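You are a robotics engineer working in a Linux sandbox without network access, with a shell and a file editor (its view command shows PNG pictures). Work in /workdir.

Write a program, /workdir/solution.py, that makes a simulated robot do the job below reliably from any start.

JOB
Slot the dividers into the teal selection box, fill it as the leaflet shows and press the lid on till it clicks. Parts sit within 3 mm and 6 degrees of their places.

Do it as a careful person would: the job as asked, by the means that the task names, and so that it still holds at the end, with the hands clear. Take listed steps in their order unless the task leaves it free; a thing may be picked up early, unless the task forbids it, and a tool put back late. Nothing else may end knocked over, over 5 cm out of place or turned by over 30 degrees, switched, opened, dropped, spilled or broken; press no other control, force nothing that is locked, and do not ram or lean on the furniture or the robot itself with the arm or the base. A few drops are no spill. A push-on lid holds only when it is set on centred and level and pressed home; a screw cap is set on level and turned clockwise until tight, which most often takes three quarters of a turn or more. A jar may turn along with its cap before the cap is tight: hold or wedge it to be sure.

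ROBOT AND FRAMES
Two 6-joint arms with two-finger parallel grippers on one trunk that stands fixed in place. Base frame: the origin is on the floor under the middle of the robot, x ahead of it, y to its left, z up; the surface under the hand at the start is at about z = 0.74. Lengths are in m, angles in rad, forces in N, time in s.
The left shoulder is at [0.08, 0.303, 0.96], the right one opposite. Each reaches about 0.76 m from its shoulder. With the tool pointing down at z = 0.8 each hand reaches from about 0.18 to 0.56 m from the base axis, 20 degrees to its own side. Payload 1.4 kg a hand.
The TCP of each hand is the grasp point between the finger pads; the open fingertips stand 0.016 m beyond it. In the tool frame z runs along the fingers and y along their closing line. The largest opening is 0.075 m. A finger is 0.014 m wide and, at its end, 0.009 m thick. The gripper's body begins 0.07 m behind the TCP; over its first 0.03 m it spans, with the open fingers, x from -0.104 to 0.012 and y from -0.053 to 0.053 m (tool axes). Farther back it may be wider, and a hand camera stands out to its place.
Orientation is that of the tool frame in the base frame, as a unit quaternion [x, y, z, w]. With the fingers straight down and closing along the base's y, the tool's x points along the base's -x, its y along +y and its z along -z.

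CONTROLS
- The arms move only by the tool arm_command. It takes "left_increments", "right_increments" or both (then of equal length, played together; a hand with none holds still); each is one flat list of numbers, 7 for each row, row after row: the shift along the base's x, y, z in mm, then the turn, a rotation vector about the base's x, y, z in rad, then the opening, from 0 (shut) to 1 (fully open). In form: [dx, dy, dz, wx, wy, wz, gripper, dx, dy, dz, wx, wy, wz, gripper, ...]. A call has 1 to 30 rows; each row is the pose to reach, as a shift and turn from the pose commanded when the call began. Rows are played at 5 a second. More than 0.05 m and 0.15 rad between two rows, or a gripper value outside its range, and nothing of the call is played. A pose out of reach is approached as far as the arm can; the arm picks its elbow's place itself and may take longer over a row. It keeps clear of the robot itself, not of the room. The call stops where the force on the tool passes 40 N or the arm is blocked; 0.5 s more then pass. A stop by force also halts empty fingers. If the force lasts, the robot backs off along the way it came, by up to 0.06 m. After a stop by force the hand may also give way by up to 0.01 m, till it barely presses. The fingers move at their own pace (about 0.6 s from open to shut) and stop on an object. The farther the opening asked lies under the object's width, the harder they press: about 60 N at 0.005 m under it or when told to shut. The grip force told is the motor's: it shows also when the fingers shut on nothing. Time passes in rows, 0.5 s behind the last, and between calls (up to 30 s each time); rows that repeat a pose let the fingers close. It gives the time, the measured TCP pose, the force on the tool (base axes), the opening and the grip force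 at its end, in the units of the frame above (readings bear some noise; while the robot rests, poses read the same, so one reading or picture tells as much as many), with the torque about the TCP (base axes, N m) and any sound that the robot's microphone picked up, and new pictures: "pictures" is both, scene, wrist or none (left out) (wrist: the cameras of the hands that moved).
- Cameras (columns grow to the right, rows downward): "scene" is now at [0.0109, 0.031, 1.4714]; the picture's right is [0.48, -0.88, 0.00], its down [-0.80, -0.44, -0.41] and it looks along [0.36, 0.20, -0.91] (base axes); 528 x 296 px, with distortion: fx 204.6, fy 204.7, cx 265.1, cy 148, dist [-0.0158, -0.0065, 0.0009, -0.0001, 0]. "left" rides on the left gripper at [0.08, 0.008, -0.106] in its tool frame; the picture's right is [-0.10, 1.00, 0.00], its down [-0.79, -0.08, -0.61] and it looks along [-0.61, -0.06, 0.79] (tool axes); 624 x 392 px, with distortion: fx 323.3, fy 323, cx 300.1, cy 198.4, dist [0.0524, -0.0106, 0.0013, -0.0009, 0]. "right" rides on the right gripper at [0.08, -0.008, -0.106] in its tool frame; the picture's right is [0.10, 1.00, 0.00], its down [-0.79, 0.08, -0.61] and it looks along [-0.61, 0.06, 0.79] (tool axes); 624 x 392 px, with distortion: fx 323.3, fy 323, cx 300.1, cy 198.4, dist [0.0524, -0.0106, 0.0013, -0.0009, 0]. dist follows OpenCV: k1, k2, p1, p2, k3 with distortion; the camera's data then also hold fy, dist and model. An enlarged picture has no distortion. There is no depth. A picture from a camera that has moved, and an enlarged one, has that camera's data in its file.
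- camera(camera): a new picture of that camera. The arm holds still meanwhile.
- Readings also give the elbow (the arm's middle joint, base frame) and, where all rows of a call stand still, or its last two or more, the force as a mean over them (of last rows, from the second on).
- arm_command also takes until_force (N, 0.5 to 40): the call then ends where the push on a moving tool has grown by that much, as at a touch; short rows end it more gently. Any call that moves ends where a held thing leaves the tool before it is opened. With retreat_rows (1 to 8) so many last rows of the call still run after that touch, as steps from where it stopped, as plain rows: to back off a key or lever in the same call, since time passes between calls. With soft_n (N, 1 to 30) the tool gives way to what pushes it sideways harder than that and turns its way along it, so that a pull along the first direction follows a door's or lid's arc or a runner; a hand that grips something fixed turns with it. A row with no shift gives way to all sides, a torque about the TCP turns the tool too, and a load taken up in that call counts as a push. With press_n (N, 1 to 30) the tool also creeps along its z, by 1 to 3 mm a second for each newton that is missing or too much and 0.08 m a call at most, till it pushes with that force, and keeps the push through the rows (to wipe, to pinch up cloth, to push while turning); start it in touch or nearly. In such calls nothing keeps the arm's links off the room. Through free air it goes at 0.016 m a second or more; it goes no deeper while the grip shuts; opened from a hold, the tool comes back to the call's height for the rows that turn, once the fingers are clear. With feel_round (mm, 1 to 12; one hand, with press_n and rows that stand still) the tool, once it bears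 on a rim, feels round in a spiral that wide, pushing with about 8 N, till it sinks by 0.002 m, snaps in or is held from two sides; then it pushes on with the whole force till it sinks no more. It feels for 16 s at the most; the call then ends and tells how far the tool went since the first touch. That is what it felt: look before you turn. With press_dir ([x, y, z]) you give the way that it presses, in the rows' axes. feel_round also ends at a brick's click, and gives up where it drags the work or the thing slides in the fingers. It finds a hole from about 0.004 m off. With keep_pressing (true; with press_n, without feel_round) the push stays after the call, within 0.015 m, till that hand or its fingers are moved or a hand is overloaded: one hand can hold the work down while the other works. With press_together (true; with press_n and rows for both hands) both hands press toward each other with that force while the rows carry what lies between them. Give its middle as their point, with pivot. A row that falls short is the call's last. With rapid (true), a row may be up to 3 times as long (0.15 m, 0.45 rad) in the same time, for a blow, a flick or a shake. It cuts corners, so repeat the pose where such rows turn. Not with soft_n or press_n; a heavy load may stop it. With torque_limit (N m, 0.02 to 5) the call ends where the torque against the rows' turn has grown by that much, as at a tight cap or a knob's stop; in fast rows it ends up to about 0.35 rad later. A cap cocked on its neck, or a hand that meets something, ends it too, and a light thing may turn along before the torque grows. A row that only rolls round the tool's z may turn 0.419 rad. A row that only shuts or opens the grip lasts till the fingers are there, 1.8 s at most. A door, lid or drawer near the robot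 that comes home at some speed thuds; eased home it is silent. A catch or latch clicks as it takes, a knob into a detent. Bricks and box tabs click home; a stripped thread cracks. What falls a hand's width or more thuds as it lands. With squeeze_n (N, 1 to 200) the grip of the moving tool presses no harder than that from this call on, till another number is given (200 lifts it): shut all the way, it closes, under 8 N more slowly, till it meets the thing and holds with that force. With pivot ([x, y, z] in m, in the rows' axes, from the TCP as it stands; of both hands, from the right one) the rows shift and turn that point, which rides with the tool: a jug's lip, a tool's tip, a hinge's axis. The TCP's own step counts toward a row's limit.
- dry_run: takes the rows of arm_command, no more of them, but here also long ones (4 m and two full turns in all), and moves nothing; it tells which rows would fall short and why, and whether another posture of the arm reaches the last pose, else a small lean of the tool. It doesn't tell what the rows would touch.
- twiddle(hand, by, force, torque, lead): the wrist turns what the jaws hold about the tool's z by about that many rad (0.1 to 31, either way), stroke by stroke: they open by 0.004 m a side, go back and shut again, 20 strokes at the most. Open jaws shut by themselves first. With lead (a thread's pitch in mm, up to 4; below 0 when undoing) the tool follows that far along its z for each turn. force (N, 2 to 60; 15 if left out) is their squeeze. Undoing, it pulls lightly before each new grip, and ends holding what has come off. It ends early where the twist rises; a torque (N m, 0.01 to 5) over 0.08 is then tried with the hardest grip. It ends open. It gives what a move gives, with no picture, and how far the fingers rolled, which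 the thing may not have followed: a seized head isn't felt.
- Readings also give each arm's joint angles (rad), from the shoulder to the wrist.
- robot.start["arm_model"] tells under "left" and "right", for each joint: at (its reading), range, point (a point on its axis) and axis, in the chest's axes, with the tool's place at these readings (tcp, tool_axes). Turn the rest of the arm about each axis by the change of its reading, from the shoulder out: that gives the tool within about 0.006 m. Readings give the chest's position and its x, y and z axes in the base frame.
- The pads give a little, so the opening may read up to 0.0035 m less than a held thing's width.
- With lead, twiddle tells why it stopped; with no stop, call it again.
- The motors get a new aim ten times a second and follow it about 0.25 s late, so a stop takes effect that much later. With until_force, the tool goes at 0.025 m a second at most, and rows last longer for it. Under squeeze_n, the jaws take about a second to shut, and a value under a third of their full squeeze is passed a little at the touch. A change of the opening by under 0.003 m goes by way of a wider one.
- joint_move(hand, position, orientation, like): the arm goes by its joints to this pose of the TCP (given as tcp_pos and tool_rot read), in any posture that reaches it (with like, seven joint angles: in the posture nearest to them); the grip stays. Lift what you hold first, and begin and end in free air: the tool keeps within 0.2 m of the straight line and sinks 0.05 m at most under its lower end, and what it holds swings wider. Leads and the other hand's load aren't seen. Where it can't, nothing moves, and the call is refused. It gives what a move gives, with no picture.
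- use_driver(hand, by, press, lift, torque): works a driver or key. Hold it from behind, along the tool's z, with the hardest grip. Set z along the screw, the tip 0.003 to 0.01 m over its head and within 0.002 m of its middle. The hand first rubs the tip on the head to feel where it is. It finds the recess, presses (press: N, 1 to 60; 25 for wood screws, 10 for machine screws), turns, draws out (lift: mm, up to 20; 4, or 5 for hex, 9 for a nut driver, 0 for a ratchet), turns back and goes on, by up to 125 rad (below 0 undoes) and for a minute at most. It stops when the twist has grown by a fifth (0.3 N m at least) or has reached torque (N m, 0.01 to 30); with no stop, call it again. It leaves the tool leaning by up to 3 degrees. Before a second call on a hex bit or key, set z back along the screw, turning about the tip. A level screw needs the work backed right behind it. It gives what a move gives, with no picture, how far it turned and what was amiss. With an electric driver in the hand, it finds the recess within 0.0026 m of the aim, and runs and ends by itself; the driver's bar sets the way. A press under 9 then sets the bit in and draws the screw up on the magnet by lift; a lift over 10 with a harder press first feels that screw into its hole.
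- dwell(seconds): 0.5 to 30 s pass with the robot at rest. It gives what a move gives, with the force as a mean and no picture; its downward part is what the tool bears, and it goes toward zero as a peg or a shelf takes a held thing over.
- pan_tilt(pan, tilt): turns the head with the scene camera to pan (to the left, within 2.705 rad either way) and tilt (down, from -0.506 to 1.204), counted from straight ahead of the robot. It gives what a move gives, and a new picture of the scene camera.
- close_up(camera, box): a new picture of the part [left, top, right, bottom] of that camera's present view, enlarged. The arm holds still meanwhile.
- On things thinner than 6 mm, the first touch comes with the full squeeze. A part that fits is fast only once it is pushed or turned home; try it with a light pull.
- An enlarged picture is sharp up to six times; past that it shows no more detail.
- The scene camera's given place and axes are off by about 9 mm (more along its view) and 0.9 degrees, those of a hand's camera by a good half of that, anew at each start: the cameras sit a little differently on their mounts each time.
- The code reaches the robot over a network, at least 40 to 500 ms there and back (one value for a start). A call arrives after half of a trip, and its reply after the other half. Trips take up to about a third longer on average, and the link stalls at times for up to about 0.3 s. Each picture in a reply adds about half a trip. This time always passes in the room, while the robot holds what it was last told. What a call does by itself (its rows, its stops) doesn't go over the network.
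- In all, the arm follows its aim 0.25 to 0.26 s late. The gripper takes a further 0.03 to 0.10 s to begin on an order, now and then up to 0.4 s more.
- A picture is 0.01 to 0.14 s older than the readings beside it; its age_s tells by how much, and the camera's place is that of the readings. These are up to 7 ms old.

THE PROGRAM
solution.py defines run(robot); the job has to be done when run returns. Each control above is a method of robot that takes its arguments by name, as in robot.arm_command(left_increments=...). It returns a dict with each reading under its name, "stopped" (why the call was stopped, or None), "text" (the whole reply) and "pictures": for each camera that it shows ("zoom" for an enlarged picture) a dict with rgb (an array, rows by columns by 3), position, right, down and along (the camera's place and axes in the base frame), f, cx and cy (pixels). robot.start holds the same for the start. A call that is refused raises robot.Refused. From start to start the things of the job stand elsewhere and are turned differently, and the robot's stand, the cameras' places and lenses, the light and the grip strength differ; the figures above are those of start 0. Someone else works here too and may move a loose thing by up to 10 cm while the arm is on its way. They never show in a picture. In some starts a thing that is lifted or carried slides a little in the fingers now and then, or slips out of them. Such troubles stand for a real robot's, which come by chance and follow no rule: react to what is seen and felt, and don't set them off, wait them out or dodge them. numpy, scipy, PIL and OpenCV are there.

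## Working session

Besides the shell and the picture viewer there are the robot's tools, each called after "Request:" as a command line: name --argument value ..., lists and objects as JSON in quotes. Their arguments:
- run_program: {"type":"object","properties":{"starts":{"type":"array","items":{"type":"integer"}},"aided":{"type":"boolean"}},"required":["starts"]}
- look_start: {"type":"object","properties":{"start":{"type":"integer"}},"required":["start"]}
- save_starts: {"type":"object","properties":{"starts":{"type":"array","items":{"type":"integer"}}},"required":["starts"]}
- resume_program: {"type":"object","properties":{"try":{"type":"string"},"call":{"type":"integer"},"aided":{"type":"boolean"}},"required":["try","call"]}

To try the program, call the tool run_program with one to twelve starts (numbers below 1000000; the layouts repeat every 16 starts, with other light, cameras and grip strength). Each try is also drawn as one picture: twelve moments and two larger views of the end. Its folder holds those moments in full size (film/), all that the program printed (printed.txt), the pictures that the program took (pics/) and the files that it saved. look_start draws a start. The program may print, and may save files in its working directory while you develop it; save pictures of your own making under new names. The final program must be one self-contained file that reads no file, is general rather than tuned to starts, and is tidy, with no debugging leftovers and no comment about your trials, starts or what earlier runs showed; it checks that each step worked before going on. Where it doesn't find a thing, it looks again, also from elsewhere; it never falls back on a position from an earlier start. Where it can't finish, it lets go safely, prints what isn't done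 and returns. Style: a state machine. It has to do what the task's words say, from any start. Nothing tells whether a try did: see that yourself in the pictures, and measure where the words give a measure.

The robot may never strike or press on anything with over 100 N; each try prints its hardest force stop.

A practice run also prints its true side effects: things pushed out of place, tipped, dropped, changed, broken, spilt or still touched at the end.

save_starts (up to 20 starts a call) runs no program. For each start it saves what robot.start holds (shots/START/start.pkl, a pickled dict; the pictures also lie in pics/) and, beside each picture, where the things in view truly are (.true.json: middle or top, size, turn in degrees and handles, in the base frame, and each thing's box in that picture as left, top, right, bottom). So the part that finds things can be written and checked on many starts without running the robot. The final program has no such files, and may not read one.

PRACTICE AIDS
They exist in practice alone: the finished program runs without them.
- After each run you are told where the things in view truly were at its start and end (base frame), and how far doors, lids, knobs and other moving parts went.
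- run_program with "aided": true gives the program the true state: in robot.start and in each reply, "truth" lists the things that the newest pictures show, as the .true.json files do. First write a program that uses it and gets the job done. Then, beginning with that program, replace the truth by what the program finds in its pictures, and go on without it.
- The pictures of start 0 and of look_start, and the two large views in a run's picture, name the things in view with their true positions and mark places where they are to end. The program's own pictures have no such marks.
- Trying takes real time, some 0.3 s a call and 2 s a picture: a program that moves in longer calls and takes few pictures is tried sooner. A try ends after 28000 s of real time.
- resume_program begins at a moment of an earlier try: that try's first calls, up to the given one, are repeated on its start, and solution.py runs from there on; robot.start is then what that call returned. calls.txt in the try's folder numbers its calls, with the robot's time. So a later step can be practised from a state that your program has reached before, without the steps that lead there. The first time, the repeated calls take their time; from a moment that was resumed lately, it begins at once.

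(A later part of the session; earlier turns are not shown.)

```bash
cd /workdir; cat s/a_geo.py s/b_view.py s/c_parts.py
```

```text
from collections import Counter
from functools import cached_property

import cv2
import numpy as np
from scipy.ndimage import gaussian_filter1d, map_coordinates, maximum_filter
from scipy.spatial.transform import Rotation

X, Y, Z = np.eye(3)
MM = 0.001


# ---------------------------------------------------------------- geometry

def turn(w):
    return cv2.Rodrigues(np.asarray(w, float))[0]


def turn_vector(R):
    return Rotation.from_matrix(R).as_rotvec()


def frame(p=(0, 0, 0), R=None):
    T = np.eye(4)
    T[:3, 3] = p
    if R is not None:
        T[:3, :3] = R
    return T


def level(p, yaw=0.0):
    return frame(p, turn(Z * yaw))


def inverse(T):
    return frame(-T[:3, :3].T @ T[:3, 3], T[:3, :3].T)


def apply(T, points):
    return np.asarray(points, float) @ T[:3, :3].T + T[:3, 3]


def from_twist(v):
    return frame(v[:3], turn(v[3:]))


def to_twist(T):
    return np.r_[T[:3, 3], turn_vector(T[:3, :3])]


def raised(T, height):
    return frame(Z * height) @ T


def yaw_of(T):
    return np.arctan2(T[1, 0], T[0, 0])


def wrap(angle, period=2 * np.pi):
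    return (angle + period / 2) % period - period / 2


def unit(v):
    return v / np.maximum(np.linalg.norm(v, axis=-1, keepdims=True), 1e-12)


def skew(v):
    return np.cross(np.eye(3), v)


def spread(*sigmas):
    return np.diag(np.square(np.hstack(sigmas)))


def hand_down(p, yaw=0.0, pitch=0.0):
    """Tool pose with the fingers down; pitch leans them away from the hand's camera."""
    return frame(p, turn(Z * yaw) @ turn(-Y * pitch) @ np.diag([-1.0, 1.0, -1.0]))


# ---------------------------------------------------------------- pictures and edge fitting

TEAL = np.array([-1.0, 0.5, 0.5])
LIGHT = np.array([0.4, 0.3, 0.3])


class View:
    """A picture with its lens, its place in the world and the pixels hidden by the hand."""

    def __init__(self, picture):
        self.picture = picture
        self.rgb = np.asarray(picture["rgb"], np.float32)
        self.size = np.array(self.rgb.shape[1::-1])
        axes = np.array([picture["right"], picture["down"], picture["along"]]).T
        self.pose = frame(picture["position"], Rotation.from_matrix(axes).as_matrix())
        self.focal = np.array([picture["f"], picture.get("fy", picture["f"])])
        self.centre = np.array([picture["cx"], picture["cy"]])
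        self.dist = np.array(picture.get("dist", np.zeros(5)), float)
        self.hidden = np.zeros(self.rgb.shape[:2], np.uint8)

    @cached_property
    def slopes(self):
        soft = cv2.GaussianBlur(self.rgb, (0, 0), 1.2)
        return np.stack(np.gradient(soft, axis=(1, 0)), -1)

    @cached_property
    def tints(self):
        """Redness, yellowness and lightness in logarithms, less the picture's colour cast."""
        tints = np.log(self.rgb + 10) @ np.float32([[1, 0, 1 / 3], [-1, 1, 1 / 3], [0, -1, 1 / 3]])
        hues, grey = tints[::4, ::4, :2].reshape(-1, 2), np.zeros(2)
        for radius in (0.25, 0.15, 0.1):
            near = np.linalg.norm(hues - grey, axis=1) < radius
            grey = np.median(hues[near], 0) if near.any() else grey
        return tints - np.float32([*grey, 0])

    def project(self, points):
        """Pixels of points that are given in the camera's frame."""
        depth = np.maximum(points[..., 2], 1e-3)
        x, y = (np.clip(points[..., i] / depth, -1.6, 1.6) for i in (0, 1))
        k1, k2, p1, p2, k3 = self.dist
        r2 = x * x + y * y
        k = 1 + r2 * (k1 + r2 * (k2 + r2 * k3))
        bent = [x * k + 2 * p1 * x * y + p2 * (r2 + 2 * x * x), y * k + p1 * (r2 + 2 * y * y) + 2 * p2 * x * y]
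        return np.stack(bent, -1) * self.focal + self.centre

    def pixels(self, world_points):
        return self.project(apply(inverse(self.pose), world_points))

    def colours(self, uv):
        where = [uv[..., 1], uv[..., 0]]
        return np.stack([map_coordinates(self.rgb[..., c], where, order=1, mode="nearest") for c in range(3)], -1)

    def tints_at(self, world_points):
        """The tints at those of some points that the picture shows."""
        uv = self.pixels(world_points)
        where = uv[self.shows(uv)].T[::-1]
        return np.stack([map_coordinates(self.tints[..., c], where, order=1) for c in range(3)], -1)

    def shows(self, uv):
        cell = np.clip(np.round(uv).astype(int), 0, self.size - 1)
        inside = np.all((uv > 3) & (uv < self.size - 4), -1)
        return inside & (self.hidden[cell[..., 1], cell[..., 0]] == 0)

    def hide(self, points, margin):
        """Mark the outline of points in the camera's frame as hidden."""
        hull = cv2.convexHull(np.round(self.project(points)).astype(np.int32))
        cv2.fillConvexPoly(self.hidden, hull, 1)
        cv2.polylines(self.hidden, [hull], True, 1, 2 * margin + 1)


class Edge:
    """Points along an edge of a model. Going outward the picture drops in `tone`, changes in any
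    way if that is None, or has a thin bright line in it if `line` is set."""

    def __init__(self, points, along, outward, tone=None, least=2.5, line=False, span=1.5):
        self.points = points
        self.along, self.outward = (np.broadcast_to(v, points.shape) for v in (along, outward))
        self.tone, self.least, self.line, self.span = tone, least, line, span

    def pictured(self, view, T):
        """The points that a view shows, their pixels, and the ways along and out across the edge."""
        uv = view.project(apply(T, self.points))
        seen = view.shows(uv)
        points, uv = self.points[seen], uv[seen]
        along = unit(view.project(apply(T, points + self.along[seen] * 1e-4)) - uv)
        across = along[:, ::-1] * [1, -1]
        outward = view.project(apply(T, points + self.outward[seen] * 1e-4)) - uv
        return points, uv, along, across * np.where(np.sum(across * outward, 1) < 0, -1, 1)[:, None]


def steps_to(span, step):
    count = int(round(span / step))
    return np.arange(-count, count + 1) * step


def search(view, T, model, *ranges):
    """The pose near T at which a model's edges stand out best. The ranges are (axis, values),
    with the axes of a twist: 0 to 2 shift and 3 to 5 turn."""
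    grids = [[np.zeros(1)] * 3, [np.zeros(1)] * 3]
    for axis, values in ranges:
        grids[axis // 3][axis % 3] = values
    shifts, spins = (np.stack(np.meshgrid(*grid), -1).reshape(-1, 3) for grid in grids)
    best = (-np.inf, T)
    for spin in spins:
        turned = T @ frame(R=turn(spin))
        votes, count = np.zeros(len(shifts)), 10
        for edge in model(inverse(turned)[:3, 3]):
            points, _, _, across = edge.pictured(view, turned)
            uv = view.project(apply(turned, points) + (shifts @ T[:3, :3].T)[:, None])
            cell = np.clip(np.round(uv).astype(int), 0, view.size - 1)
            slope = np.einsum("spcd,pd->spc", view.slopes[cell[..., 1], cell[..., 0]], across)
            strength = np.linalg.norm(slope, axis=2) if edge.tone is None else -slope @ edge.tone
            votes += np.sum(view.shows(uv) * strength / (np.abs(strength) + 3 * edge.least), 1)
            count += len(points)
        if votes.max() / count > best[0]:
            best = (votes.max() / count, T @ frame(shifts[np.argmax(votes)], turn(spin)))
    return best[1]


def trace(view, T, edge, reach):
    """Look for an edge within `reach` pixels of where the model's pose T puts it."""
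    points, uv, along, across = edge.pictured(view, T)
    steps = np.arange(-reach - 4, reach + 4.1, 0.5)
    grid = uv[:, None] + steps[:, None] * across[:, None]
    strip = np.mean([view.colours(grid + k * along[:, None]) for k in np.arange(-edge.span, edge.span + 0.1, 1.5)], 0)
    if edge.line:
        strength = -4 * gaussian_filter1d(strip @ edge.tone, 2.4, axis=1, order=2)
    else:
        slope = 2 * gaussian_filter1d(strip, 1.5, axis=1, order=1)
        strength = np.linalg.norm(slope, axis=2) if edge.tone is None else -slope @ edge.tone
    left, mid, right = strength[:, 7:-9], strength[:, 8:-8], strength[:, 9:-7]
    peaks = mid * ((mid >= left) & (mid > right) & (mid > edge.least))
    best = np.argmax(peaks / (1 + (steps[8:-8] / reach) ** 2), 1)
    rows = np.arange(len(points))
    a, b, c = left[rows, best], mid[rows, best], right[rows, best]
    offset = steps[8:-8][best] + np.clip(0.25 * (a - c) / np.minimum(a - 2 * b + c, -1e-6), -0.5, 0.5)
    hits = uv + offset[:, None] * across
    found = (peaks[rows, best] > 0) & view.shows(hits)
    return points[found], hits[found], across[found], len(points)


class Fit:
    """Pose T of a model in a camera's frame, from its edges and from an expected pose with the
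    covariance `doubt`. `share` is the part of the visible edge points that agree with it."""

    def __init__(self, view, model, expected, doubt, guess=None, reaches=(8, 4, 2.5, 2)):
        self.T = expected if guess is None else guess
        self.doubt, self.share, self.count = doubt, 0.0, 0
        prior = np.linalg.inv(doubt)
        for reach in reaches:
            traces = [trace(view, self.T, edge, reach) for edge in model(inverse(self.T)[:3, 3])]
            if sum(len(t[0]) for t in traces) < 6:
                self.share, self.count = 0.0, 0
                break
            points, hits, across = (np.concatenate([t[i] for t in traces]) for i in range(3))
            scale = max(reach / 4, 0.5)

            def misses(T):
                return np.sum((view.project(apply(T, points)) - hits) * across, 1)

            for _ in range(4):
                miss = misses(self.T)
                J = np.array([misses(self.T @ from_twist(d)) - miss for d in 1e-6 * np.eye(6)]).T / 1e-6
                weight = 1 / (1 + (miss / scale) ** 2) / (1 + scale ** 2)
                self.doubt = np.linalg.inv(J.T @ (J * weight[:, None]) + prior)
                pull = J.T @ (weight * miss) + prior @ to_twist(inverse(expected) @ self.T)
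                self.T = self.T @ from_twist(-self.doubt @ pull)
            self.count = int(np.sum(np.abs(misses(self.T)) < 1.0))
            self.share = self.count / sum(t[3] for t in traces)
        self.shift = to_twist(inverse(expected) @ self.T)
        self.surprise = float(np.sqrt(self.shift @ prior @ self.shift))
        dbg_fit(view, self, model)  #DBG


# ---------------------------------------------------------------- the parts and the fingers

TABLE = 0.74
SIDES = np.array([X, Y, -X, -Y])

# The box's frame lies in the middle of its rim, at the rim's top.
BOX_TOP = TABLE + 45 * MM
BOX_HALF, RIM_RADIUS, BOX_DEPTH = 81 * MM, 1.5 * MM, 35.5 * MM
SLOT, CELL = 26 * MM, 52.3 * MM
DIVIDER = np.array([155, 3, 22]) * MM
BROWNIE, BROWNIE_HEIGHT = 40 * MM, 30 * MM
LID_HALF = 84.3 * MM
RACK_TOP, RACKED_TOP, TRAYED_TOP = TABLE + 12 * MM, TABLE + 30 * MM, TABLE + 33.5 * MM

# A finger's edges in the tool's frame (mm); y counts outward from its pad.
FINGER_FRONT = 6.0
FINGER_OUTER = np.array([[-36, -24, -14, -6, -2, 2, 8, 14], [17.2, 12.27, 8.0, 5.81, 5.32, 4.58, 3.53, 2.48]])
FINGER_BACK = np.array([[-40, -30, -20, -10, 0, 8, 15], [-65.9, -51.4, -38.1, -29.5, -19.9, -12.9, -7.0],
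                        [1.68, 2.39, 0.94, 0.43, -0.31, -0.42, -0.31]])
FINGER_TIP = 16 * MM
FULL_OPENING = 75 * MM


def finger_edges(opening):
    edges = []
    for side in (-1, 1):
        z = np.linspace(13, -35, 25)
        outer = np.c_[np.full(25, FINGER_FRONT), side * np.interp(z, *FINGER_OUTER), z]
        z = np.linspace(13, -39, 18)
        back = np.c_[np.interp(z, *FINGER_BACK[:2]), side * np.interp(z, *FINGER_BACK[::2]), z]
        pad = side * Y * opening / 2
        for points, outward in ((outer, side * Y), (back, -side * Y)):
            edges.append(Edge(points * MM + pad, unit(np.gradient(points, axis=0)), outward, least=6))
        tip = np.array([FINGER_FRONT * MM, side * MM, FINGER_TIP]) + pad
        edges.append(Edge(np.tile(tip, (4, 1)), Y, Z, least=6))
    return edges


def box_edges(eye):
    """The rim's outline against what is not teal, and the light line round the floor."""
    edges = []
    for normal in SIDES:
        along = np.cross(Z, normal)
        s = np.linspace(-72, 72, 37)[:, None] * MM
        axis = normal * (BOX_HALF - RIM_RADIUS) - Z * RIM_RADIUS
        outward = unit(np.cross(axis - eye, along))
        outward *= np.sign(outward @ normal)
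        beyond = eye @ normal - (BOX_HALF - RIM_RADIUS)
        if beyond < -4 * MM:
            edges.append(Edge(axis + outward * RIM_RADIUS + s * along, along, outward, TEAL))
        elif beyond > 4 * MM:
            edges.append(Edge(axis - outward * RIM_RADIUS + s * along, along, -outward, TEAL * 0 + Y))
        if beyond < -20 * MM:
            floor = normal * 77.1 * MM - Z * 34.5 * MM + s[np.abs(np.abs(s[:, 0]) - SLOT) > 9 * MM] * along
            at_rim = floor + (eye - floor) * (-floor[:, 2:] / (eye[2] - floor[:, 2:]))
            edges.append(Edge(floor[np.abs(at_rim[:, :2]).max(1) < 76 * MM], along, normal, X, 0.8, line=True))
    return edges


def aim_at_box(view, T):
    """Turn the box's expected pose T in the camera's frame till it covers the teal patch."""
    corners = np.array([[x, y, z] for x in (-1, 1) for y in (-1, 1) for z in (-0.4, 0)]) * BOX_HALF
    outline = np.concatenate([np.linspace(a, b, 9) for a in corners for b in corners])
    step, pad = 4, 18
    small = view.size // step
    shape = np.zeros(small[::-1] + 2 * pad, np.float32)
    cv2.fillConvexPoly(shape, cv2.convexHull(np.round(view.project(apply(T, outline)) / step + pad).astype(np.int32)), 1)
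    teal = np.where(view.rgb @ TEAL > 0.12 * view.rgb[..., 1] + 3, 1.0, -1.0) * (view.hidden == 0)
    teal = cv2.resize(teal.astype(np.float32), tuple(small.tolist()), interpolation=cv2.INTER_AREA)
    best = cv2.minMaxLoc(cv2.matchTemplate(shape, teal, cv2.TM_CCORR))[3]
    du, dv = (pad - np.array(best)) * step / view.focal
    return frame(R=turn([-dv, du, 0])) @ T
```

```bash
cd /workdir; cat s/c2_find.py s/y_dbg.py
```

```text
def circle(radius, z, angles, centre=(0, 0), **looks):
    out = np.c_[np.cos(angles), np.sin(angles), 0 * angles]
    return Edge(out * radius + [*centre, z], np.cross(Z, out), out, **looks)


def brownie_edges(eye, kind, width=BROWNIE, boxed=False):
    """The top's far edges, the layers of the near sides and the dots; `width` is that along y."""
    edges = []
    for normal in SIDES:
        along = np.cross(Z, normal)
        s = np.linspace(-16, 16, 13)[:, None] * MM * along
        beyond = eye @ normal - BROWNIE / 2
        if beyond > 0.11 * eye[2]:
            edges += [Edge(normal * BROWNIE / 2 - Z * depth + s, along, -Z) for depth in kind.layers[:1 if boxed else 2]]
        elif beyond < 0.025 * eye[2]:
            axis = normal * (BROWNIE / 2 - 1.1 * MM) - Z * 1.1 * MM
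            outward = unit(np.cross(axis - eye, along))
            outward *= np.sign(outward @ normal)
            edges.append(Edge(axis + outward * 1.1 * MM + s, along, outward, least=1.5))
    angles = np.linspace(0, 2 * np.pi, 8 if len(kind.dots) > 1 else 20, endpoint=False)
    edges += [circle(kind.dot_radius, 0.2 * MM, angles, dot, tone=-LIGHT) for dot in kind.dots]
    for edge in edges:
        edge.points = edge.points * [1, width / BROWNIE, 1]
    return edges


def divider_edges(eye, kind, racked=False):
    """In the rack, the top's edges. Over the box, the outline, whether seen from above or side on."""
    s = np.linspace(-72, 72, 37)[:, None] * MM
    whole = s[np.abs(np.abs(s[:, 0]) - SLOT) > 5 * MM]
    half, near = DIVIDER / 2, Y * np.sign(eye[1])
    side_on = abs(eye[1]) > 0.2 * eye[2] and not racked
    tone = LIGHT if racked or side_on else -TEAL
    edges = [Edge(whole * X - near * half[1], X, -near, tone, 4),
             Edge(whole * X + near * half[1] - Z * (0 if racked else DIVIDER[2]), X, near, tone, 4)]
    for end in (X, -X):
        facing = eye @ end > half[0]
        if side_on:
            corner = end * half[0] + near * half[1] * (-1 if facing else 1)
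            edges.append(Edge(corner - Z * np.linspace(5, 17, 7)[:, None] * MM, Z, end, tone, 4, span=0))
        else:
            corner = end * (half[0] - MM) - Z * (DIVIDER[2] - MM if facing else MM)
            edges.append(Edge(np.tile(corner, (4, 1)), Y, end, tone, 3, span=0))
    return edges


def lid_edges(eye, kind=None):
    """The faint outline of the clear lid, and that of its knob."""
    edges = []
    for normal in SIDES:
        along = np.cross(Z, normal)
        beyond = eye @ normal - LID_HALF
        if abs(beyond) > 5 * MM:
            points = normal * LID_HALF - Z * (32.8 if beyond > 0 else 21.4) * MM
            edges.append(Edge(points + np.linspace(-74, 74, 25)[:, None] * MM * along, along, normal, LIGHT, 0.5, span=4.5))
    return edges + knob_edges(eye)


def knob_edges(eye):
    heading = np.arctan2(eye[1], eye[0])
    return [circle(13.55 * MM, -0.4 * MM, heading + np.pi + np.linspace(-1.6, 1.6, 19), tone=TEAL),
            circle(13.85 * MM, -21 * MM, heading + np.linspace(-1.1, 1.1, 13), tone=TEAL)]


class Kind:
    """A kind of part, with how it is seen and gripped. A part's frame lies in the middle of its top."""

    def __init__(self, name, edges, size, turns, depth, wide, parted, squeeze, **looks):
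        self.name, self.edges, self.size = name, edges, np.array(size)
        self.turns = [level(0, 2 * np.pi * i / turns) for i in range(turns)]
        self.depth, self.wide, self.parted = (length * MM for length in (depth, wide, parted))
        self.squeeze = squeeze
        self.__dict__.update(looks)
        self.corners = np.array([[x, y, z] for x in (-0.5, 0.5) for y in (-0.5, 0.5) for z in (0, -1)]) * self.size

    def model(self, **options):
        return lambda eye: self.edges(eye, self, **options)

    def hand_on(self, pitch, depth=None):
        """The tool's pose, in the part's frame, for a grip that leans by `pitch`."""
        T = hand_down(0, 0, pitch)
        T[:3, 3] = Z * (6 * MM * abs(np.sin(pitch)) - (depth or self.depth)) - T[:3, :3] @ [-2 * MM, 0, FINGER_TIP]
        return T

    def nearest(self, pose, other):
        """The one among a part's like poses that is turned most nearly as another pose."""
        return max((pose @ T for T in self.turns), key=lambda T: T[:3, 0] @ other[:3, 0])


def divider(name):
    return Kind(name, divider_edges, DIVIDER, 2, depth=9, wide=22, parted=18, squeeze=20)


def brownie(name, layers, dot_radius, dots=((0, 0),)):
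    return Kind(name, brownie_edges, (BROWNIE, BROWNIE, BROWNIE_HEIGHT), 4, depth=9, wide=55, parted=46, squeeze=2.5,
                layers=np.array(layers) * MM, dot_radius=dot_radius * MM, dots=np.array(dots) * MM)


NOTCH_UP, NOTCH_DOWN = divider("notch-up divider"), divider("notch-down divider")
RASPBERRY = brownie("raspberry brownie", (4.5, 28.9), 5.95)
TOFFEE = brownie("toffee brownie", (6.4, 21), 8.95)
PISTACHIO = brownie("pistachio blondie", (0.9, 28.9), 2.8, [(x, y) for x in (-9, 9) for y in (-9, 9)])
LID = Kind("lid", lid_edges, (2 * LID_HALF, 2 * LID_HALF, 33 * MM), 4, depth=16, wide=45, parted=45, squeeze=40)
DIVIDERS, BROWNIES = (NOTCH_UP, NOTCH_DOWN), (RASPBERRY, TOFFEE, PISTACHIO)


class Part:
    def __init__(self, kind, pose):
        self.kind, self.pose = kind, pose

    def distance(self, pose):
        return np.linalg.norm(self.pose[:2, 3] - pose[:2, 3])


def in_cells(kind, *cells):
    return [Part(kind, level([i * CELL, j * CELL, BROWNIE_HEIGHT - BOX_DEPTH])) for i, j in cells]


# The leaflet's steps, as places in the box's frame.
DIVIDER_TOP = -13 * MM
LEAFLET = [*(Part(NOTCH_UP, level([x, 0, DIVIDER_TOP], np.pi / 2)) for x in (SLOT, -SLOT)),
           *(Part(NOTCH_DOWN, level([0, y, DIVIDER_TOP])) for y in (SLOT, -SLOT)),
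           *in_cells(RASPBERRY, (0, 0)),
           *in_cells(TOFFEE, (0, -1), (1, 0), (-1, 0), (0, 1)),
           *in_cells(PISTACHIO, (1, -1), (-1, -1), (1, 1), (-1, 1)),
           Part(LID, level(Z * 24.5 * MM))]


# ---------------------------------------------------------------- finding things

class Plan:
    """The tints of some views, laid flat onto a level plane."""

    STEP = 1.5 * MM

    def __init__(self, views, height, low, high):
        self.views = views
        x, y = (np.arange(a, b, self.STEP) for a, b in zip(low, high))
        self.points = np.stack(np.broadcast_arrays(x[:, None], y, height), -1)
        tints, nearest = np.zeros(self.points.shape, np.float32), np.zeros(self.points.shape[:2])
        for view in views:
            uv = view.pixels(self.points).astype(np.float32)
            inward = self.inward(view, uv)
            better = inward > nearest
            tints[better] = cv2.remap(view.tints, uv[..., 0], uv[..., 1], cv2.INTER_LINEAR)[better]
            nearest[better] = inward[better]
        self.red, self.yellow, self.light = np.moveaxis(tints, 2, 0)
        self.seen = nearest > 0

    @staticmethod
    def inward(view, uv):
        return np.min(np.minimum(uv, view.size - uv), -1) * view.shows(uv)

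    def best_view(self, point):
        return max(self.views, key=lambda view: self.inward(view, view.pixels(point)))

    def covers(self, part):
        cells = np.round((apply(part.pose, part.kind.corners * [1, 1, 0])[:, :2] - self.points[0, 0, :2]) / self.STEP).astype(int)
        return np.all((cells >= 0) & (cells < self.seen.shape)) and self.seen[tuple(cells.T)].all()

    def mean(self, values, outer, inner=0.0):
        """The mean of the seen values in a ring round each point."""
        radius = np.hypot(*np.meshgrid(*[steps_to(outer, self.STEP)] * 2))
        ring = ((radius <= outer) & (radius >= inner)).astype(np.float32)
        total, weight = (cv2.filter2D(np.float32(v * self.seen), -1, ring) for v in (values, 1))
        return total / np.maximum(weight, 0.6 * ring.sum())

    def peaks(self, score, least, apart, most):
        tops = np.argwhere((score > least) & (score >= maximum_filter(score, 5)))
        found = []
        for top in sorted(map(tuple, tops), key=lambda top: -score[top]):
            if all(np.linalg.norm(self.points[top] - other) > apart for other in found):
                found.append(self.points[top])
        return found[:most]


def ramp(values, start, full):
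    return np.clip((values - start) / (full - start), 0, 1)


ROUGH = spread([3 * MM] * 2, 2 * MM, [0.01] * 2, 0.06)


def confirm(view, model, pose, least, *ranges):
    """Search for a model round a pose in the world and fit it. Returns its pose, or None."""
    guess = search(view, inverse(view.pose) @ pose, model, *ranges)
    fit = Fit(view, model, guess, ROUGH, reaches=(4, 2.5, 2))
    dbg("confirm", pose[:3, 3] * 1000, (view.pose @ fit.T)[:3, 3] * 1000, "share %.2f n %d" % (fit.share, fit.count), lvl=3)  #DBG
    if fit.share < least or fit.count < 20:
        return None
    found = view.pose @ fit.T
    return level(found[:3, 3], yaw_of(found))


def is_iced(view, pose):
    """Whether the border of a brownie's top is of one hue."""
    border = np.concatenate([normal * 15 * MM + steps_to(14 * MM, 2 * MM)[:, None] * np.cross(Z, normal) for normal in SIDES])
    tints = view.tints_at(apply(pose, border))
    if len(tints) < 30:
        return False
    low, middle, high = np.percentile(tints[:, :2], [10, 50, 90], axis=0)
    return np.all(high - low < 0.17 + 0.2 * np.abs(middle))


def find_brownies(plan, known):
    pink = ramp(plan.red, 0.1, 0.25) * ramp(plan.yellow - 0.15 * plan.red, 0.08, -0.02)
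    orange = ramp(plan.red, 0.04, 0.13) * ramp(plan.yellow, -0.03, 0.04)
    dark_dot = ramp(plan.mean(plan.light, 17 * MM, 11 * MM) - plan.mean(plan.light, 7 * MM), -0.05, 0.15)
    green = plan.yellow - 1.5 * plan.red
    specks = ramp(plan.mean(green, 2.2 * MM) - plan.mean(green, 7 * MM, 4.5 * MM), 0.06, 0.25)
    pale = ramp(np.abs(plan.red), 0.2, 0.1)
    fours = []
    for yaw in np.arange(0, np.pi / 2, 0.13):
        shifts = [np.round(apply(level(0, yaw), [*dot, 0])[:2] / plan.STEP).astype(int) for dot in PISTACHIO.dots]
        fours.append(np.mean(np.sort([np.roll(specks, shift, (0, 1)) for shift in shifts], 0)[:3], 0))
    scores = {RASPBERRY: plan.mean(pink, 21 * MM),
              TOFFEE: plan.mean(orange, 20 * MM, 11 * MM) * dark_dot * (1 - 0.5 * plan.mean(orange, 7 * MM)),
              PISTACHIO: cv2.blur(np.max(fours, 0), (2, 2)) * plan.mean(pale, 18 * MM)}
    plan.scores = scores  #DBG
    leads = [(part.kind, part.pose[:3, 3]) for part in known if part.kind in BROWNIES and plan.covers(part)]
    leads += [(kind, point) for kind, score in scores.items() for point in plan.peaks(score, 0.4, 20 * MM, 12)]
    near, found = steps_to(9 * MM, 1.5 * MM), []
    for kind, point in leads:
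        if any(part.distance(level(point)) < 30 * MM for part in found):
            continue
        view, start = plan.best_view(point), level([*point[:2], TRAYED_TOP])
        pose = confirm(view, kind.model(), start, 0.7, (0, near), (1, near), (5, np.arange(0, np.pi / 2, 0.13)))
        if pose is None:
            continue
        as_known = any(part.kind is kind and part.distance(pose) < 8 * MM for part in known)
        if as_known or is_iced(view, pose) or confirm(view, kind.model(), pose, 0.85) is not None:
            found.append(Part(kind, pose))
    return found


def is_wood(red, yellow):
    return (red > 0.13) & (yellow > 0.17)


def racked_kind(view, pose):
    """The kind of a divider, by the two dark gaps in its top; None if it isn't cream amid wood."""
    beside = view.tints_at(apply(pose, [[x, y, -0.018] for x in steps_to(0.036, 0.006) for y in steps_to(0.018, 0.006)]))
    top = apply(pose, steps_to(40 * MM, 0.5 * MM)[:, None] * X)
    tints = view.tints_at(top)
    if len(tints) < len(top) or abs(np.median(tints[:, 0])) > 0.12 or np.mean(is_wood(*beside.T[:2])) < 0.25:
        return None
    dips = np.median(tints[:, 2]) - gaussian_filter1d(tints[:, 2], 1.5)
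    gap = int(round(2 * SLOT / (0.5 * MM)))
    dbg("notch", pose[:3, 3] * 1000, "%.2f" % np.minimum(dips[:-gap], dips[gap:]).max(), lvl=3)  #DBG
    return NOTCH_UP if np.minimum(dips[:-gap], dips[gap:]).max() > 0.12 else NOTCH_DOWN


def find_dividers(plan, known):
    """The dividers that stand in the wooden rack."""
    wood = np.uint8(is_wood(plan.red, plan.yellow))
    wood = cv2.morphologyEx(wood, cv2.MORPH_OPEN, np.ones((2, 2)))
    wood = cv2.morphologyEx(wood, cv2.MORPH_CLOSE, cv2.getStructuringElement(cv2.MORPH_ELLIPSE, (15, 15)))
    model = NOTCH_UP.model(racked=True)
    for outline in cv2.findContours(wood, cv2.RETR_EXTERNAL, cv2.CHAIN_APPROX_NONE)[0]:
        (column, row), sides, angle = cv2.minAreaRect(outline)
        if not (55 * MM < min(sides) * plan.STEP and max(sides) * plan.STEP < 165 * MM):
            continue
        middle = plan.points[int(row), int(column)]
        view, found = plan.best_view(middle), []
        middle = view.pose[:3, 3] + (middle - view.pose[:3, 3]) * (view.pose[2, 3] - RACK_TOP) / (view.pose[2, 3] - middle[2])
        for yaw in (-np.radians(angle), np.pi / 2 - np.radians(angle)):
            for across in steps_to(66 * MM, 22 * MM):
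                start = level([*middle[:2], RACKED_TOP], yaw) @ frame(Y * across)
                pose = confirm(view, model, start, 0.55, (0, steps_to(12 * MM, 3 * MM)),
                               (1, steps_to(12 * MM, MM)), (5, steps_to(0.12, 0.02)))
                if pose is not None and all(abs((inverse(other) @ pose)[1, 3]) > 20 * MM for other in found):
                    found.append(pose)
            if found:
                break
        for pose in found:
            kind = racked_kind(view, pose)
            if kind is not None:
                yield Part(kind, pose)


def find_lid(plan, known):
    teal = ramp(plan.red, -0.12, -0.25)
    score = plan.mean(teal, 14 * MM) - 2 * plan.mean(teal, 50 * MM, 35 * MM)
    near = steps_to(10 * MM, 1.5 * MM)
    for point in plan.peaks(score, 0.5, 30 * MM, 3):
        view = plan.best_view(point)
        knob = confirm(view, knob_edges, level(point), 0.65, (0, near), (1, near))
        if knob is not None:
            turned = search(view, inverse(view.pose) @ knob, lid_edges, (5, np.arange(0, np.pi / 2, 0.012)))
            yield Part(LID, level(knob[:3, 3], yaw_of(view.pose @ turned)))


def spot_box(plan):
    """The rough pose of the large teal patch, or None."""
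    teal = ramp(plan.red, -0.1, -0.22)
    for point in plan.peaks(plan.mean(teal, 90 * MM), 0.4, 0.1, 1):
        patch = np.uint8((teal > 0.5) & (np.linalg.norm(plan.points - point, axis=2) < 0.135))
        outline = max(cv2.findContours(patch, cv2.RETR_EXTERNAL, cv2.CHAIN_APPROX_NONE)[0], key=len)
        return level(point, wrap(-np.radians(cv2.minAreaRect(outline)[2]), np.pi / 2))
    return None


import pickle, os, time
np.set_printoptions(precision=1, suppress=True, linewidth=200)
DBG = dict(level=0, n=0, draw=True, call=0, log=[])
def dbg(*a, lvl=1):
    s = ' '.join(str(x) for x in a)
    with open('dbg.txt', 'a') as f: f.write('%d %s\n' % (DBG['call'], s))
    if lvl <= DBG['level']: print(DBG['call'], s)
def dbg_reply(arm, r):
    extra = [l for l in r['text'].split('\n') if not l.startswith(('left_', 'right_', 'chest', 'head', 'clock', 'left joints', 'right joints', 'truth'))]
    if extra or r['stopped']: dbg('  !', r['stopped'], extra)
def dbg_fit(view, fit, model):
    if not DBG['draw']: return
    im = np.clip(view.rgb[..., ::-1], 0, 255).astype(np.uint8).copy()
    im[view.hidden > 0] = im[view.hidden > 0] * 0.8 + np.array([0, 0, 20])
    im = cv2.resize(im, None, fx=2, fy=2, interpolation=cv2.INTER_CUBIC)
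    for e in model(inverse(fit.T)[:3, 3]):
        if not len(e.points): continue
        for p in view.project(apply(fit.T, e.points)):
            cv2.circle(im, tuple(np.round(p * 2 + 0.5).astype(int).tolist()), 1, (0, 0, 255), -1)
        P, h, a, n = trace(view, fit.T, e, 2)
        m = np.abs(np.sum((view.project(apply(fit.T, P)) - h) * a, 1)) < 1
        for p in h[m]:
            cv2.circle(im, tuple(np.round(p * 2 + 0.5).astype(int).tolist()), 1, (0, 255, 0), -1)
    DBG['n'] += 1
    cv2.putText(im, 'share %.2f n %d' % (fit.share, fit.count), (5, 760), 0, 0.8, (0, 255, 255), 2)
    cv2.imwrite('fit%03d_%03d.jpg' % (DBG['call'], DBG['n']), im, [cv2.IMWRITE_JPEG_QUALITY, 80])
def dbg_keep(tag, **k):
    DBG['log'].append((DBG['call'], tag, pickle.loads(pickle.dumps(k))))
class Counted:
    def __init__(s, r): s._r = r; s.truth = {}
    def __getattr__(s, n):
        f = getattr(s._r, n)
        if not callable(f) or isinstance(f, type): return f
        def g(**k):
            DBG['call'] += 1
            r = f(**k)
            if 'left_finger_force' in r or 'right_finger_force' in r: s.last = r
            return r
        return g
def dbg_save():
    pickle.dump(DBG['log'], open('keep.pkl', 'wb'))
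def dbg_state(job):
    d = dict(job.__dict__); d.pop('robot'); d['move'] = None; d['holding'] = False; d['scene'] = (job.scene.picture, job.scene.pose)
    d['arms'] = [{k: v for k, v in a.__dict__.items() if k not in ('robot', 'chain', 'last_fit')} | {'chain': a.chain.__dict__} for a in job.arms]
    d['busy'] = job.busy and job.busy.side
    d['loose'] = [(p.kind.name, p.pose) for p in job.loose]; d['placed'] = [LEAFLET.index(p) for p in job.placed]
    pickle.dump(d, open('state%03d.pkl' % DBG['call'], 'wb'))
def dbg_resume(robot, path):
    d = pickle.load(open(path, 'rb')); job = Job.__new__(Job); job.__dict__.update(d); job.robot = robot; job.arms = []
    for a in d['arms']:
        arm = Arm.__new__(Arm); arm.__dict__.update(a); arm.robot = robot; arm.chain = Chain.__new__(Chain); arm.chain.__dict__.update(a['chain']); arm.aim = None
        job.arms.append(arm)
    r = robot.dwell(seconds=0.5)
    for arm in job.arms: arm.read(r)
    job.busy = next((a for a in job.arms if a.side == d['busy']), None)
    job.scene = View(d['scene'][0]); job.scene.pose = d['scene'][1]
    kinds = {p.kind.name: p.kind for p in LEAFLET}
    job.loose = [Part(kinds[n], T) for n, T in d['loose']]; job.placed = [LEAFLET[i] for i in d['placed']]
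    return job

def dbg_run(job, state):
    import traceback
    try:
        job.run(state)
    except Exception as e:
        dbg(traceback.format_exc()); print('CRASH', repr(e), traceback.extract_tb(e.__traceback__)[-1][1:3])
```

```bash
cd /workdir; sed -n 1,330p s/e_job.py
```

```text
# ---------------------------------------------------------------- planning a move

HOVER = 25 * MM


class Move:
    """How one arm is to take a part to a place. `hold` is the part's pose in the tool's frame;
    `pick` and `place` are the part's poses, turned so that the fingers close along their y."""

    def __init__(self, arm, part, pick, place, pitch):
        self.arm, self.part, self.kind = arm, part, part.kind
        self.pick, self.place, self.pitch = pick, place, pitch
        self.hold = inverse(part.kind.hand_on(pitch))
        self.warp, self.match = np.eye(4), 1.0
        self.goal, self.draw = None, 0.0

    def hand_at(self, pose):
        return pose @ inverse(self.hold)

    @property
    def held(self):
        return self.arm.pose @ self.hold

    @property
    def looks(self):
        return self.kind.model(racked=True) if self.kind in DIVIDERS else self.kind.model()

    def held_looks(self, **options):
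        return self.kind.model(width=self.arm.width + MM, **options) if self.kind in BROWNIES else self.kind.model()

    @property
    def gripped(self):
        low, high = (1, 5) if self.kind in DIVIDERS else (24, 44) if self.kind in BROWNIES else (20, 31)
        return low * MM < self.arm.width < high * MM


def crowding(kind, pick, others):
    """How far the open fingers come within 6 mm of other brownies."""
    tips = apply(pick, [[x, y, 0] for x in (-0.02, -0.007, 0.007) for y in np.array([-1, 1]) * (kind.wide / 2 + 4 * MM)])
    gaps = [np.abs(apply(inverse(other.pose), tips)[:, :2]).max(1).min() - BROWNIE / 2 for other in others if other.kind in BROWNIES]
    return max(0.0, 6 * MM - min(gaps, default=1.0))


def sits_well(pose, place):
    twist = to_twist(inverse(place) @ pose)
    return np.linalg.norm(twist[:2]) < 2 * MM and abs(twist[5]) < 0.07


def short_of(kind, hold, place, box):
    """How far above its place a part is let go, so that the fingertips stay out of narrow gaps."""
    if kind not in BROWNIES:
        return 0.0
    by_wall = np.abs(apply(inverse(box) @ place, [Y * BROWNIE / 2, -Y * BROWNIE / 2])[:, :2]).max() > 65 * MM
    tips = apply(inverse(box) @ place @ inverse(hold), [[x * MM, 0, FINGER_TIP] for x in (4, -8)])[:, 2].min()
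    return max(MM, (3 * MM if by_wall else DIVIDER_TOP + 4 * MM) - tips)


def plan_move(arms, parts, loose, place, box):
    """The easiest way to bring one of some parts to a place, or None. The first arm is preferred."""
    kind, best = parts[0].kind, (np.inf, None)
    for pitch in np.arange(0, 0.75, 0.1):
        hand = kind.hand_on(pitch)
        for rank, arm in enumerate(arms):
            def strain(pose, opening):
                low = arm.strain(pose @ hand, opening)
                return low if low == np.inf else max(low, arm.strain(raised(pose @ hand, 0.055), opening))

            basis = pitch + 2 * max(0.0, pitch - 0.35) + 0.25 * rank
            if basis + 30 * min(short_of(kind, inverse(hand), place @ T, box) for T in kind.turns) >= best[0]:
                continue
            places = [(short_of(kind, inverse(hand), place @ T, box), place @ T) for T in kind.turns]
            places = [(30 * short + strain(raised(T, short), kind.parted), short, T) for short, T in places]
            least = basis + min(cost for cost, _, _ in places)
            for part in parts:
                others = [other for other in loose if other is not part]
                for pick in (part.pose @ T for T in kind.turns):
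                    cost = 100 * crowding(kind, pick, others) + 0.1 * part.distance(box)
                    if least + cost < best[0]:
                        cost += basis + strain(pick, kind.wide)
                        for place_cost, short, T in places:
                            total = cost + place_cost + 0.03 * abs(wrap(yaw_of(T) - yaw_of(pick)))
                            if total < best[0]:
                                best = (total, Move(arm, part, pick, T, pitch))
    return best[1]


def plan_draw(arms, loose, box):
    """A move that draws the rack away from the robot, if a divider stands too near it to be taken."""
    racked = sorted((part for part in loose if part.kind in DIVIDERS), key=lambda part: part.pose[0, 3])
    if not racked:
        return None
    arm = min(arms, key=lambda arm: abs(arm.chain.points[0, 1] - racked[0].pose[1, 3]))
    grips = [racked[0].pose @ T @ racked[0].kind.hand_on(0) for T in racked[0].kind.turns]
    need = max(arm.intrusion(arm.joints_for(T), racked[0].kind.wide) for T in grips)
    for part in racked[1:] if need > 0 else []:
        move = plan_move([arm], [part], loose, frame(X * min(need + 5 * MM, 42 * MM)) @ part.pose, box)
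        if move is not None:
            move.draw = move.place[0, 3] - move.pick[0, 3]
            return move
    return None


# ---------------------------------------------------------------- the job

WORK_AREA = np.array([0.15, -0.56]), np.array([0.68, 0.58])
BOX_PLAY = spread([0.4 * MM] * 2, 0.1 * MM, [0.001] * 2, 0.003)
ON_TABLE = spread([3 * MM] * 2, 1.0 * MM, [0.01] * 2, 0.05)
IN_FINGERS = spread(3 * MM, 0.5 * MM, 3 * MM, 0.015, 0.08, 0.03)
MOST_TRIES = 6


class Job:
    """The state machine. Each state is a method that returns the next state, or None at the end."""

    def __init__(self, robot):
        self.robot = robot
        self.arms = [Arm(robot, side) for side in ("left", "right")]
        self.busy = None
        self.anchor = self.box = self.scene = self.scene_fix = None
        self.loose, self.placed = [], []
        self.move = None
        self.drawn = self.holding = False
        self.tries = Counter()

    def run(self, state):
        while state is not None:
            dbg("--", state.__name__, lvl=2)  #DBG
            try:
                state = state()
            except Halted as e:
                dbg("HALTED in", state.__name__, e)  #DBG
                state = self.recover

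    # -- helpers

    @property
    def goal(self):
        return next((place for place in LEAFLET if place not in self.placed), None)

    def again(self, what, most):
        """Count a try at something for the present place; whether there may be another."""
        self.tries[what] += 1
        return self.tries[what] <= most

    def park(self, arm):
        if arm.pose[2, 3] < 0.86:
            arm.line(raised(arm.pose, 0.87 - arm.pose[2, 3]), 0.015, 0, hold=0)
        arm.go(hand_down([0.3, 0.45 if arm.side == "left" else -0.45, 1.1], 0, 0.5), 0.04)
        if self.busy is arm:
            self.busy = None

    def engage(self, arm):
        """Let one arm have the table to itself."""
        if self.busy not in (None, arm):
            self.park(self.busy)
        self.busy = arm

    def release(self, opening=None):
        move, arm = self.move, self.move.arm
        arm.grip(opening or move.kind.parted, 4)
        self.holding = False
        arm.line(raised(arm.pose, 0.045), 0.008, 0, hold=0)
        arm.aim = None

    def zoom(self, point, times):
        half = self.scene.size / times / 2
        middle = np.clip(self.scene.pixels(point), half, self.scene.size - half)
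        box = np.round(np.r_[middle - half, middle + half]).astype(int).tolist()
        view = View(self.robot.close_up(camera="scene", box=box)["pictures"]["zoom"])
        view.pose = self.scene_fix @ view.pose
        return view

    def hide_contents(self, view, but=None):
        for place in self.placed:
            if place is not but and place.kind is not LID:
                view.hide(apply(inverse(view.pose) @ self.box @ place.pose, place.kind.corners), 2)

    def sight_box(self, arm, view, held=None, least=0.4):
        """Fit the box in a hand's view, which tells where that hand is. Returns whether it was seen."""
        bare = view.hidden.copy()
        self.hide_contents(view)
        if held is not None:
            view.hide(apply(inverse(arm.mount) @ held.hold, held.kind.corners), 4)
        box = arm.measure(view, self.anchor, box_edges, BOX_PLAY, least=least)
        if box is None:
            guess = view.pose @ aim_at_box(view, inverse(view.pose) @ self.anchor)
            box = arm.measure(view, self.anchor, box_edges, BOX_PLAY, guess, (20, 12, 6, 4, 2.5, 2), least)
        view.hidden = bare
        dbg("box", arm.side, arm.last_fit.shift * 1000, "share %.2f n %d s %.1f" % (arm.last_fit.share, arm.last_fit.count, arm.last_fit.surprise), lvl=2 if box is not None else 1)  #DBG
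        if box is not None:
            self.box = box
        return box is not None

    def head_on_box(self):
        """An enlarged view of the box from the head, placed by the box's edges."""
        view = self.zoom(self.box[:3, 3] + Z * 0.005, 4.5)
        for arm in self.arms:
            arm.hide_in(view)
        bare = view.hidden.copy()
        self.hide_contents(view)
        fit = Fit(view, box_edges, inverse(view.pose) @ self.box, spread([0.7 * MM] * 3, [0.003] * 3), reaches=(4, 2.5, 2))
        if fit.share > 0.4:
            view.pose = self.box @ inverse(fit.T)
        dbg("head box", fit.shift * 1000, "share %.2f" % fit.share, lvl=2)  #DBG
        view.hidden = bare
        return view

    def take_stock(self, views, low, high, kinds):
        """Replace what is known of the loose parts in the part of the table that some views show."""
        plan = Plan(views, TRAYED_TOP, np.maximum(low, WORK_AREA[0]), np.minimum(high, WORK_AREA[1]))
        finders = {find_brownies: BROWNIES, find_dividers: DIVIDERS, find_lid: [LID]}
        wanted = [place.kind for place in LEAFLET if place not in self.placed and place.kind in kinds]
        for finder, its_kinds in finders.items():
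            if any(kind in wanted for kind in its_kinds):
                found = [part for part in finder(plan, self.loose) if part.distance(self.box) > BOX_HALF * 1.2]
                dbg("found", [(p.kind.name[:7], np.round(p.pose[:3, 3] * 1000).astype(int).tolist()) for p in found], lvl=2)  #DBG
                self.loose = found + [part for part in self.loose if part.kind not in its_kinds or not (
                    plan.covers(part) or any(part.distance(new.pose) < 15 * MM for new in found))]

    # -- states: getting to know the table

    def find_box(self):
        for arm in self.arms:
            self.park(arm)
        for pan, tilt in ((0, 1.1), (0.3, 1.0), (-0.3, 1.0)):
            self.scene = View(self.robot.pan_tilt(pan=pan, tilt=tilt)["pictures"]["scene"])
            self.scene_fix = np.eye(4)
            rough = spot_box(Plan([self.scene], BOX_TOP, *WORK_AREA))
            if rough is None:
                continue
            view = self.zoom(rough[:3, 3], 4)
            expected = inverse(view.pose) @ rough
            guesses = [aim_at_box(view, frame(k * expected[:3, 3]) @ expected) for k in steps_to(0.06, 0.02)]
            fit = max((Fit(view, box_edges, expected, spread([20 * MM] * 3, [0.015] * 2, 0.05), guess) for guess in guesses),
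                      key=lambda fit: fit.share)
            dbg("scene box", fit.shift * 1000, "share %.2f" % fit.share)  #DBG
            if fit.share > 0.7:
                seen = view.pose @ fit.T
                self.anchor = self.box = level([*seen[:2, 3], BOX_TOP], yaw_of(seen))
                self.scene_fix = self.box @ inverse(seen)
                self.scene.pose = self.scene_fix @ self.scene.pose
                return self.calibrate
        return self.give_up

    def calibrate(self):
        """Let each hand see the box from several sides, to learn the errors of its arm and its camera."""
        for arm in self.arms:
            self.engage(arm)
            inward = 1 if arm.side == "right" else -1
            views = []
            for yaw, pitch, back, aside, up in ((20, 0, 0, 0, 100), (-25, 12, 30, -30, 70), (0, 0, -20, 30, 55),
                                                (50, 20, 40, 0, 90), (90, 0, 0, 30, 55), (100, 15, 30, -30, 100)):
                for lean in range(0, 45, 5):
                    T = hand_down(self.box[:3, 3] + Z * up * MM, inward * np.radians(yaw), np.radians(pitch + lean))
                    T[:2, 3] += (unit(T[:2, 0]) * (back + 2 * lean) + T[:2, 1] * aside * inward) * MM
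                    if arm.reaches(T):
                        arm.go(T, opening=FULL_OPENING)
                        views.append(arm.look())
                        break
            arm.find_mount(views)
            for view in views:
                arm.hide_hand(view, FULL_OPENING)
                view.pose = arm.model(*view.reading)[0] @ arm.mount
                guess = view.pose @ aim_at_box(view, inverse(view.pose) @ self.anchor)
                seen = arm.measure(view, self.anchor, box_edges, BOX_PLAY / 10, guess, (20, 12, 6, 4, 2.5, 2))
                dbg("cal", arm.side, arm.last_fit.shift * 1000, "share %.2f s %.1f" % (arm.last_fit.share, arm.last_fit.surprise), lvl=2 if seen is not None else 1)  #DBG
        return self.survey

    def survey(self):
        if self.busy is not None:
            self.park(self.busy)
        views = [self.zoom([x, y, TABLE], 4) for x in (0.29, 0.53) for y in (-0.32, 0.02, 0.38)]
        self.loose = []
        self.take_stock(views, *WORK_AREA, (*DIVIDERS, *BROWNIES, LID))
        dbg("survey", [p.kind.name[:7] for p in self.loose])  #DBG
        return self.choose

    # -- states: fetching a part

    def choose(self):
        goal = self.goal
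        dbg_state(self)  #DBG
        if goal is None:
            return self.finish
        if goal.kind is LID and self.again("audit", 1):  #DBG
            self.park(self.busy)  #DBG
            view = self.head_on_box()  #DBG
            for place in self.placed[4:]:  #DBG
                self.sight_placed(view, place, self.box @ place.pose)  #DBG
        if not self.again("choose", 3 * MOST_TRIES):
            return self.give_up
        parts = [part for part in self.loose if part.kind is goal.kind]
        arms = self.arms if goal.kind in BROWNIES else self.arms[::-1]
        self.move = None if self.drawn else plan_draw(arms, self.loose, self.box)
        if self.move is None and parts:
            self.move = plan_move(arms, parts, self.loose, self.box @ goal.pose, self.box)
        if self.move is None:
            dbg("no plan for", goal.kind.name, len(parts))  #DBG
            return self.survey if self.again("survey", 2) else self.give_up
        dbg("== %d" % LEAFLET.index(goal), goal.kind.name, self.move.arm.side, self.move.pick[:3, 3] * 1000, "yaw %.0f>%.0f pitch %.1f" % (np.degrees(yaw_of(self.move.pick)), np.degrees(yaw_of(self.move.place)), self.move.pitch))  #DBG
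        self.move.goal = goal
        return self.scout

    def scout(self):
        """Look at the part and its neighbours from a little way off."""
        move, arm = self.move, self.move.arm
        self.engage(arm)
        arm.go(raised(move.hand_at(move.pick), HOVER) @ frame(-Z * 0.06), opening=move.kind.wide)
        middle = move.pick[:2, 3]
        self.take_stock([arm.look()], middle - 0.13, middle + 0.13, [move.kind])
        for part in self.loose:
            pick = part.kind.nearest(part.pose, move.pick)
            if part.kind is move.kind and part.distance(move.pick) < 15 * MM and abs(wrap(yaw_of(pick) - yaw_of(move.pick))) < 0.15:
                move.part, move.pick = part, pick
                return self.take_aim
        dbg("scout: gone")  #DBG
        return self.choose

    def take_aim(self):
        move, arm, kind = self.move, self.move.arm, self.move.kind
        for _ in range(3):
            arm.line(raised(move.hand_at(move.pick), HOVER), 0.007)
            view = arm.look()
            near = steps_to(8 * MM, MM)
            guess = view.pose @ search(view, inverse(view.pose) @ move.pick, move.looks, (0, near), (1, near))
            pose = arm.measure(view, move.pick, move.looks, ON_TABLE, guess, (5, 3, 2), 0.4 if kind is LID else 0.55)
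            dbg("aim", arm.last_fit.shift * 1000, "share %.2f s %.1f" % (arm.last_fit.share, arm.last_fit.surprise), lvl=2 if pose is not None else 1)  #DBG
            if pose is None:
                return self.choose
            move.pick = move.part.pose = pose
```

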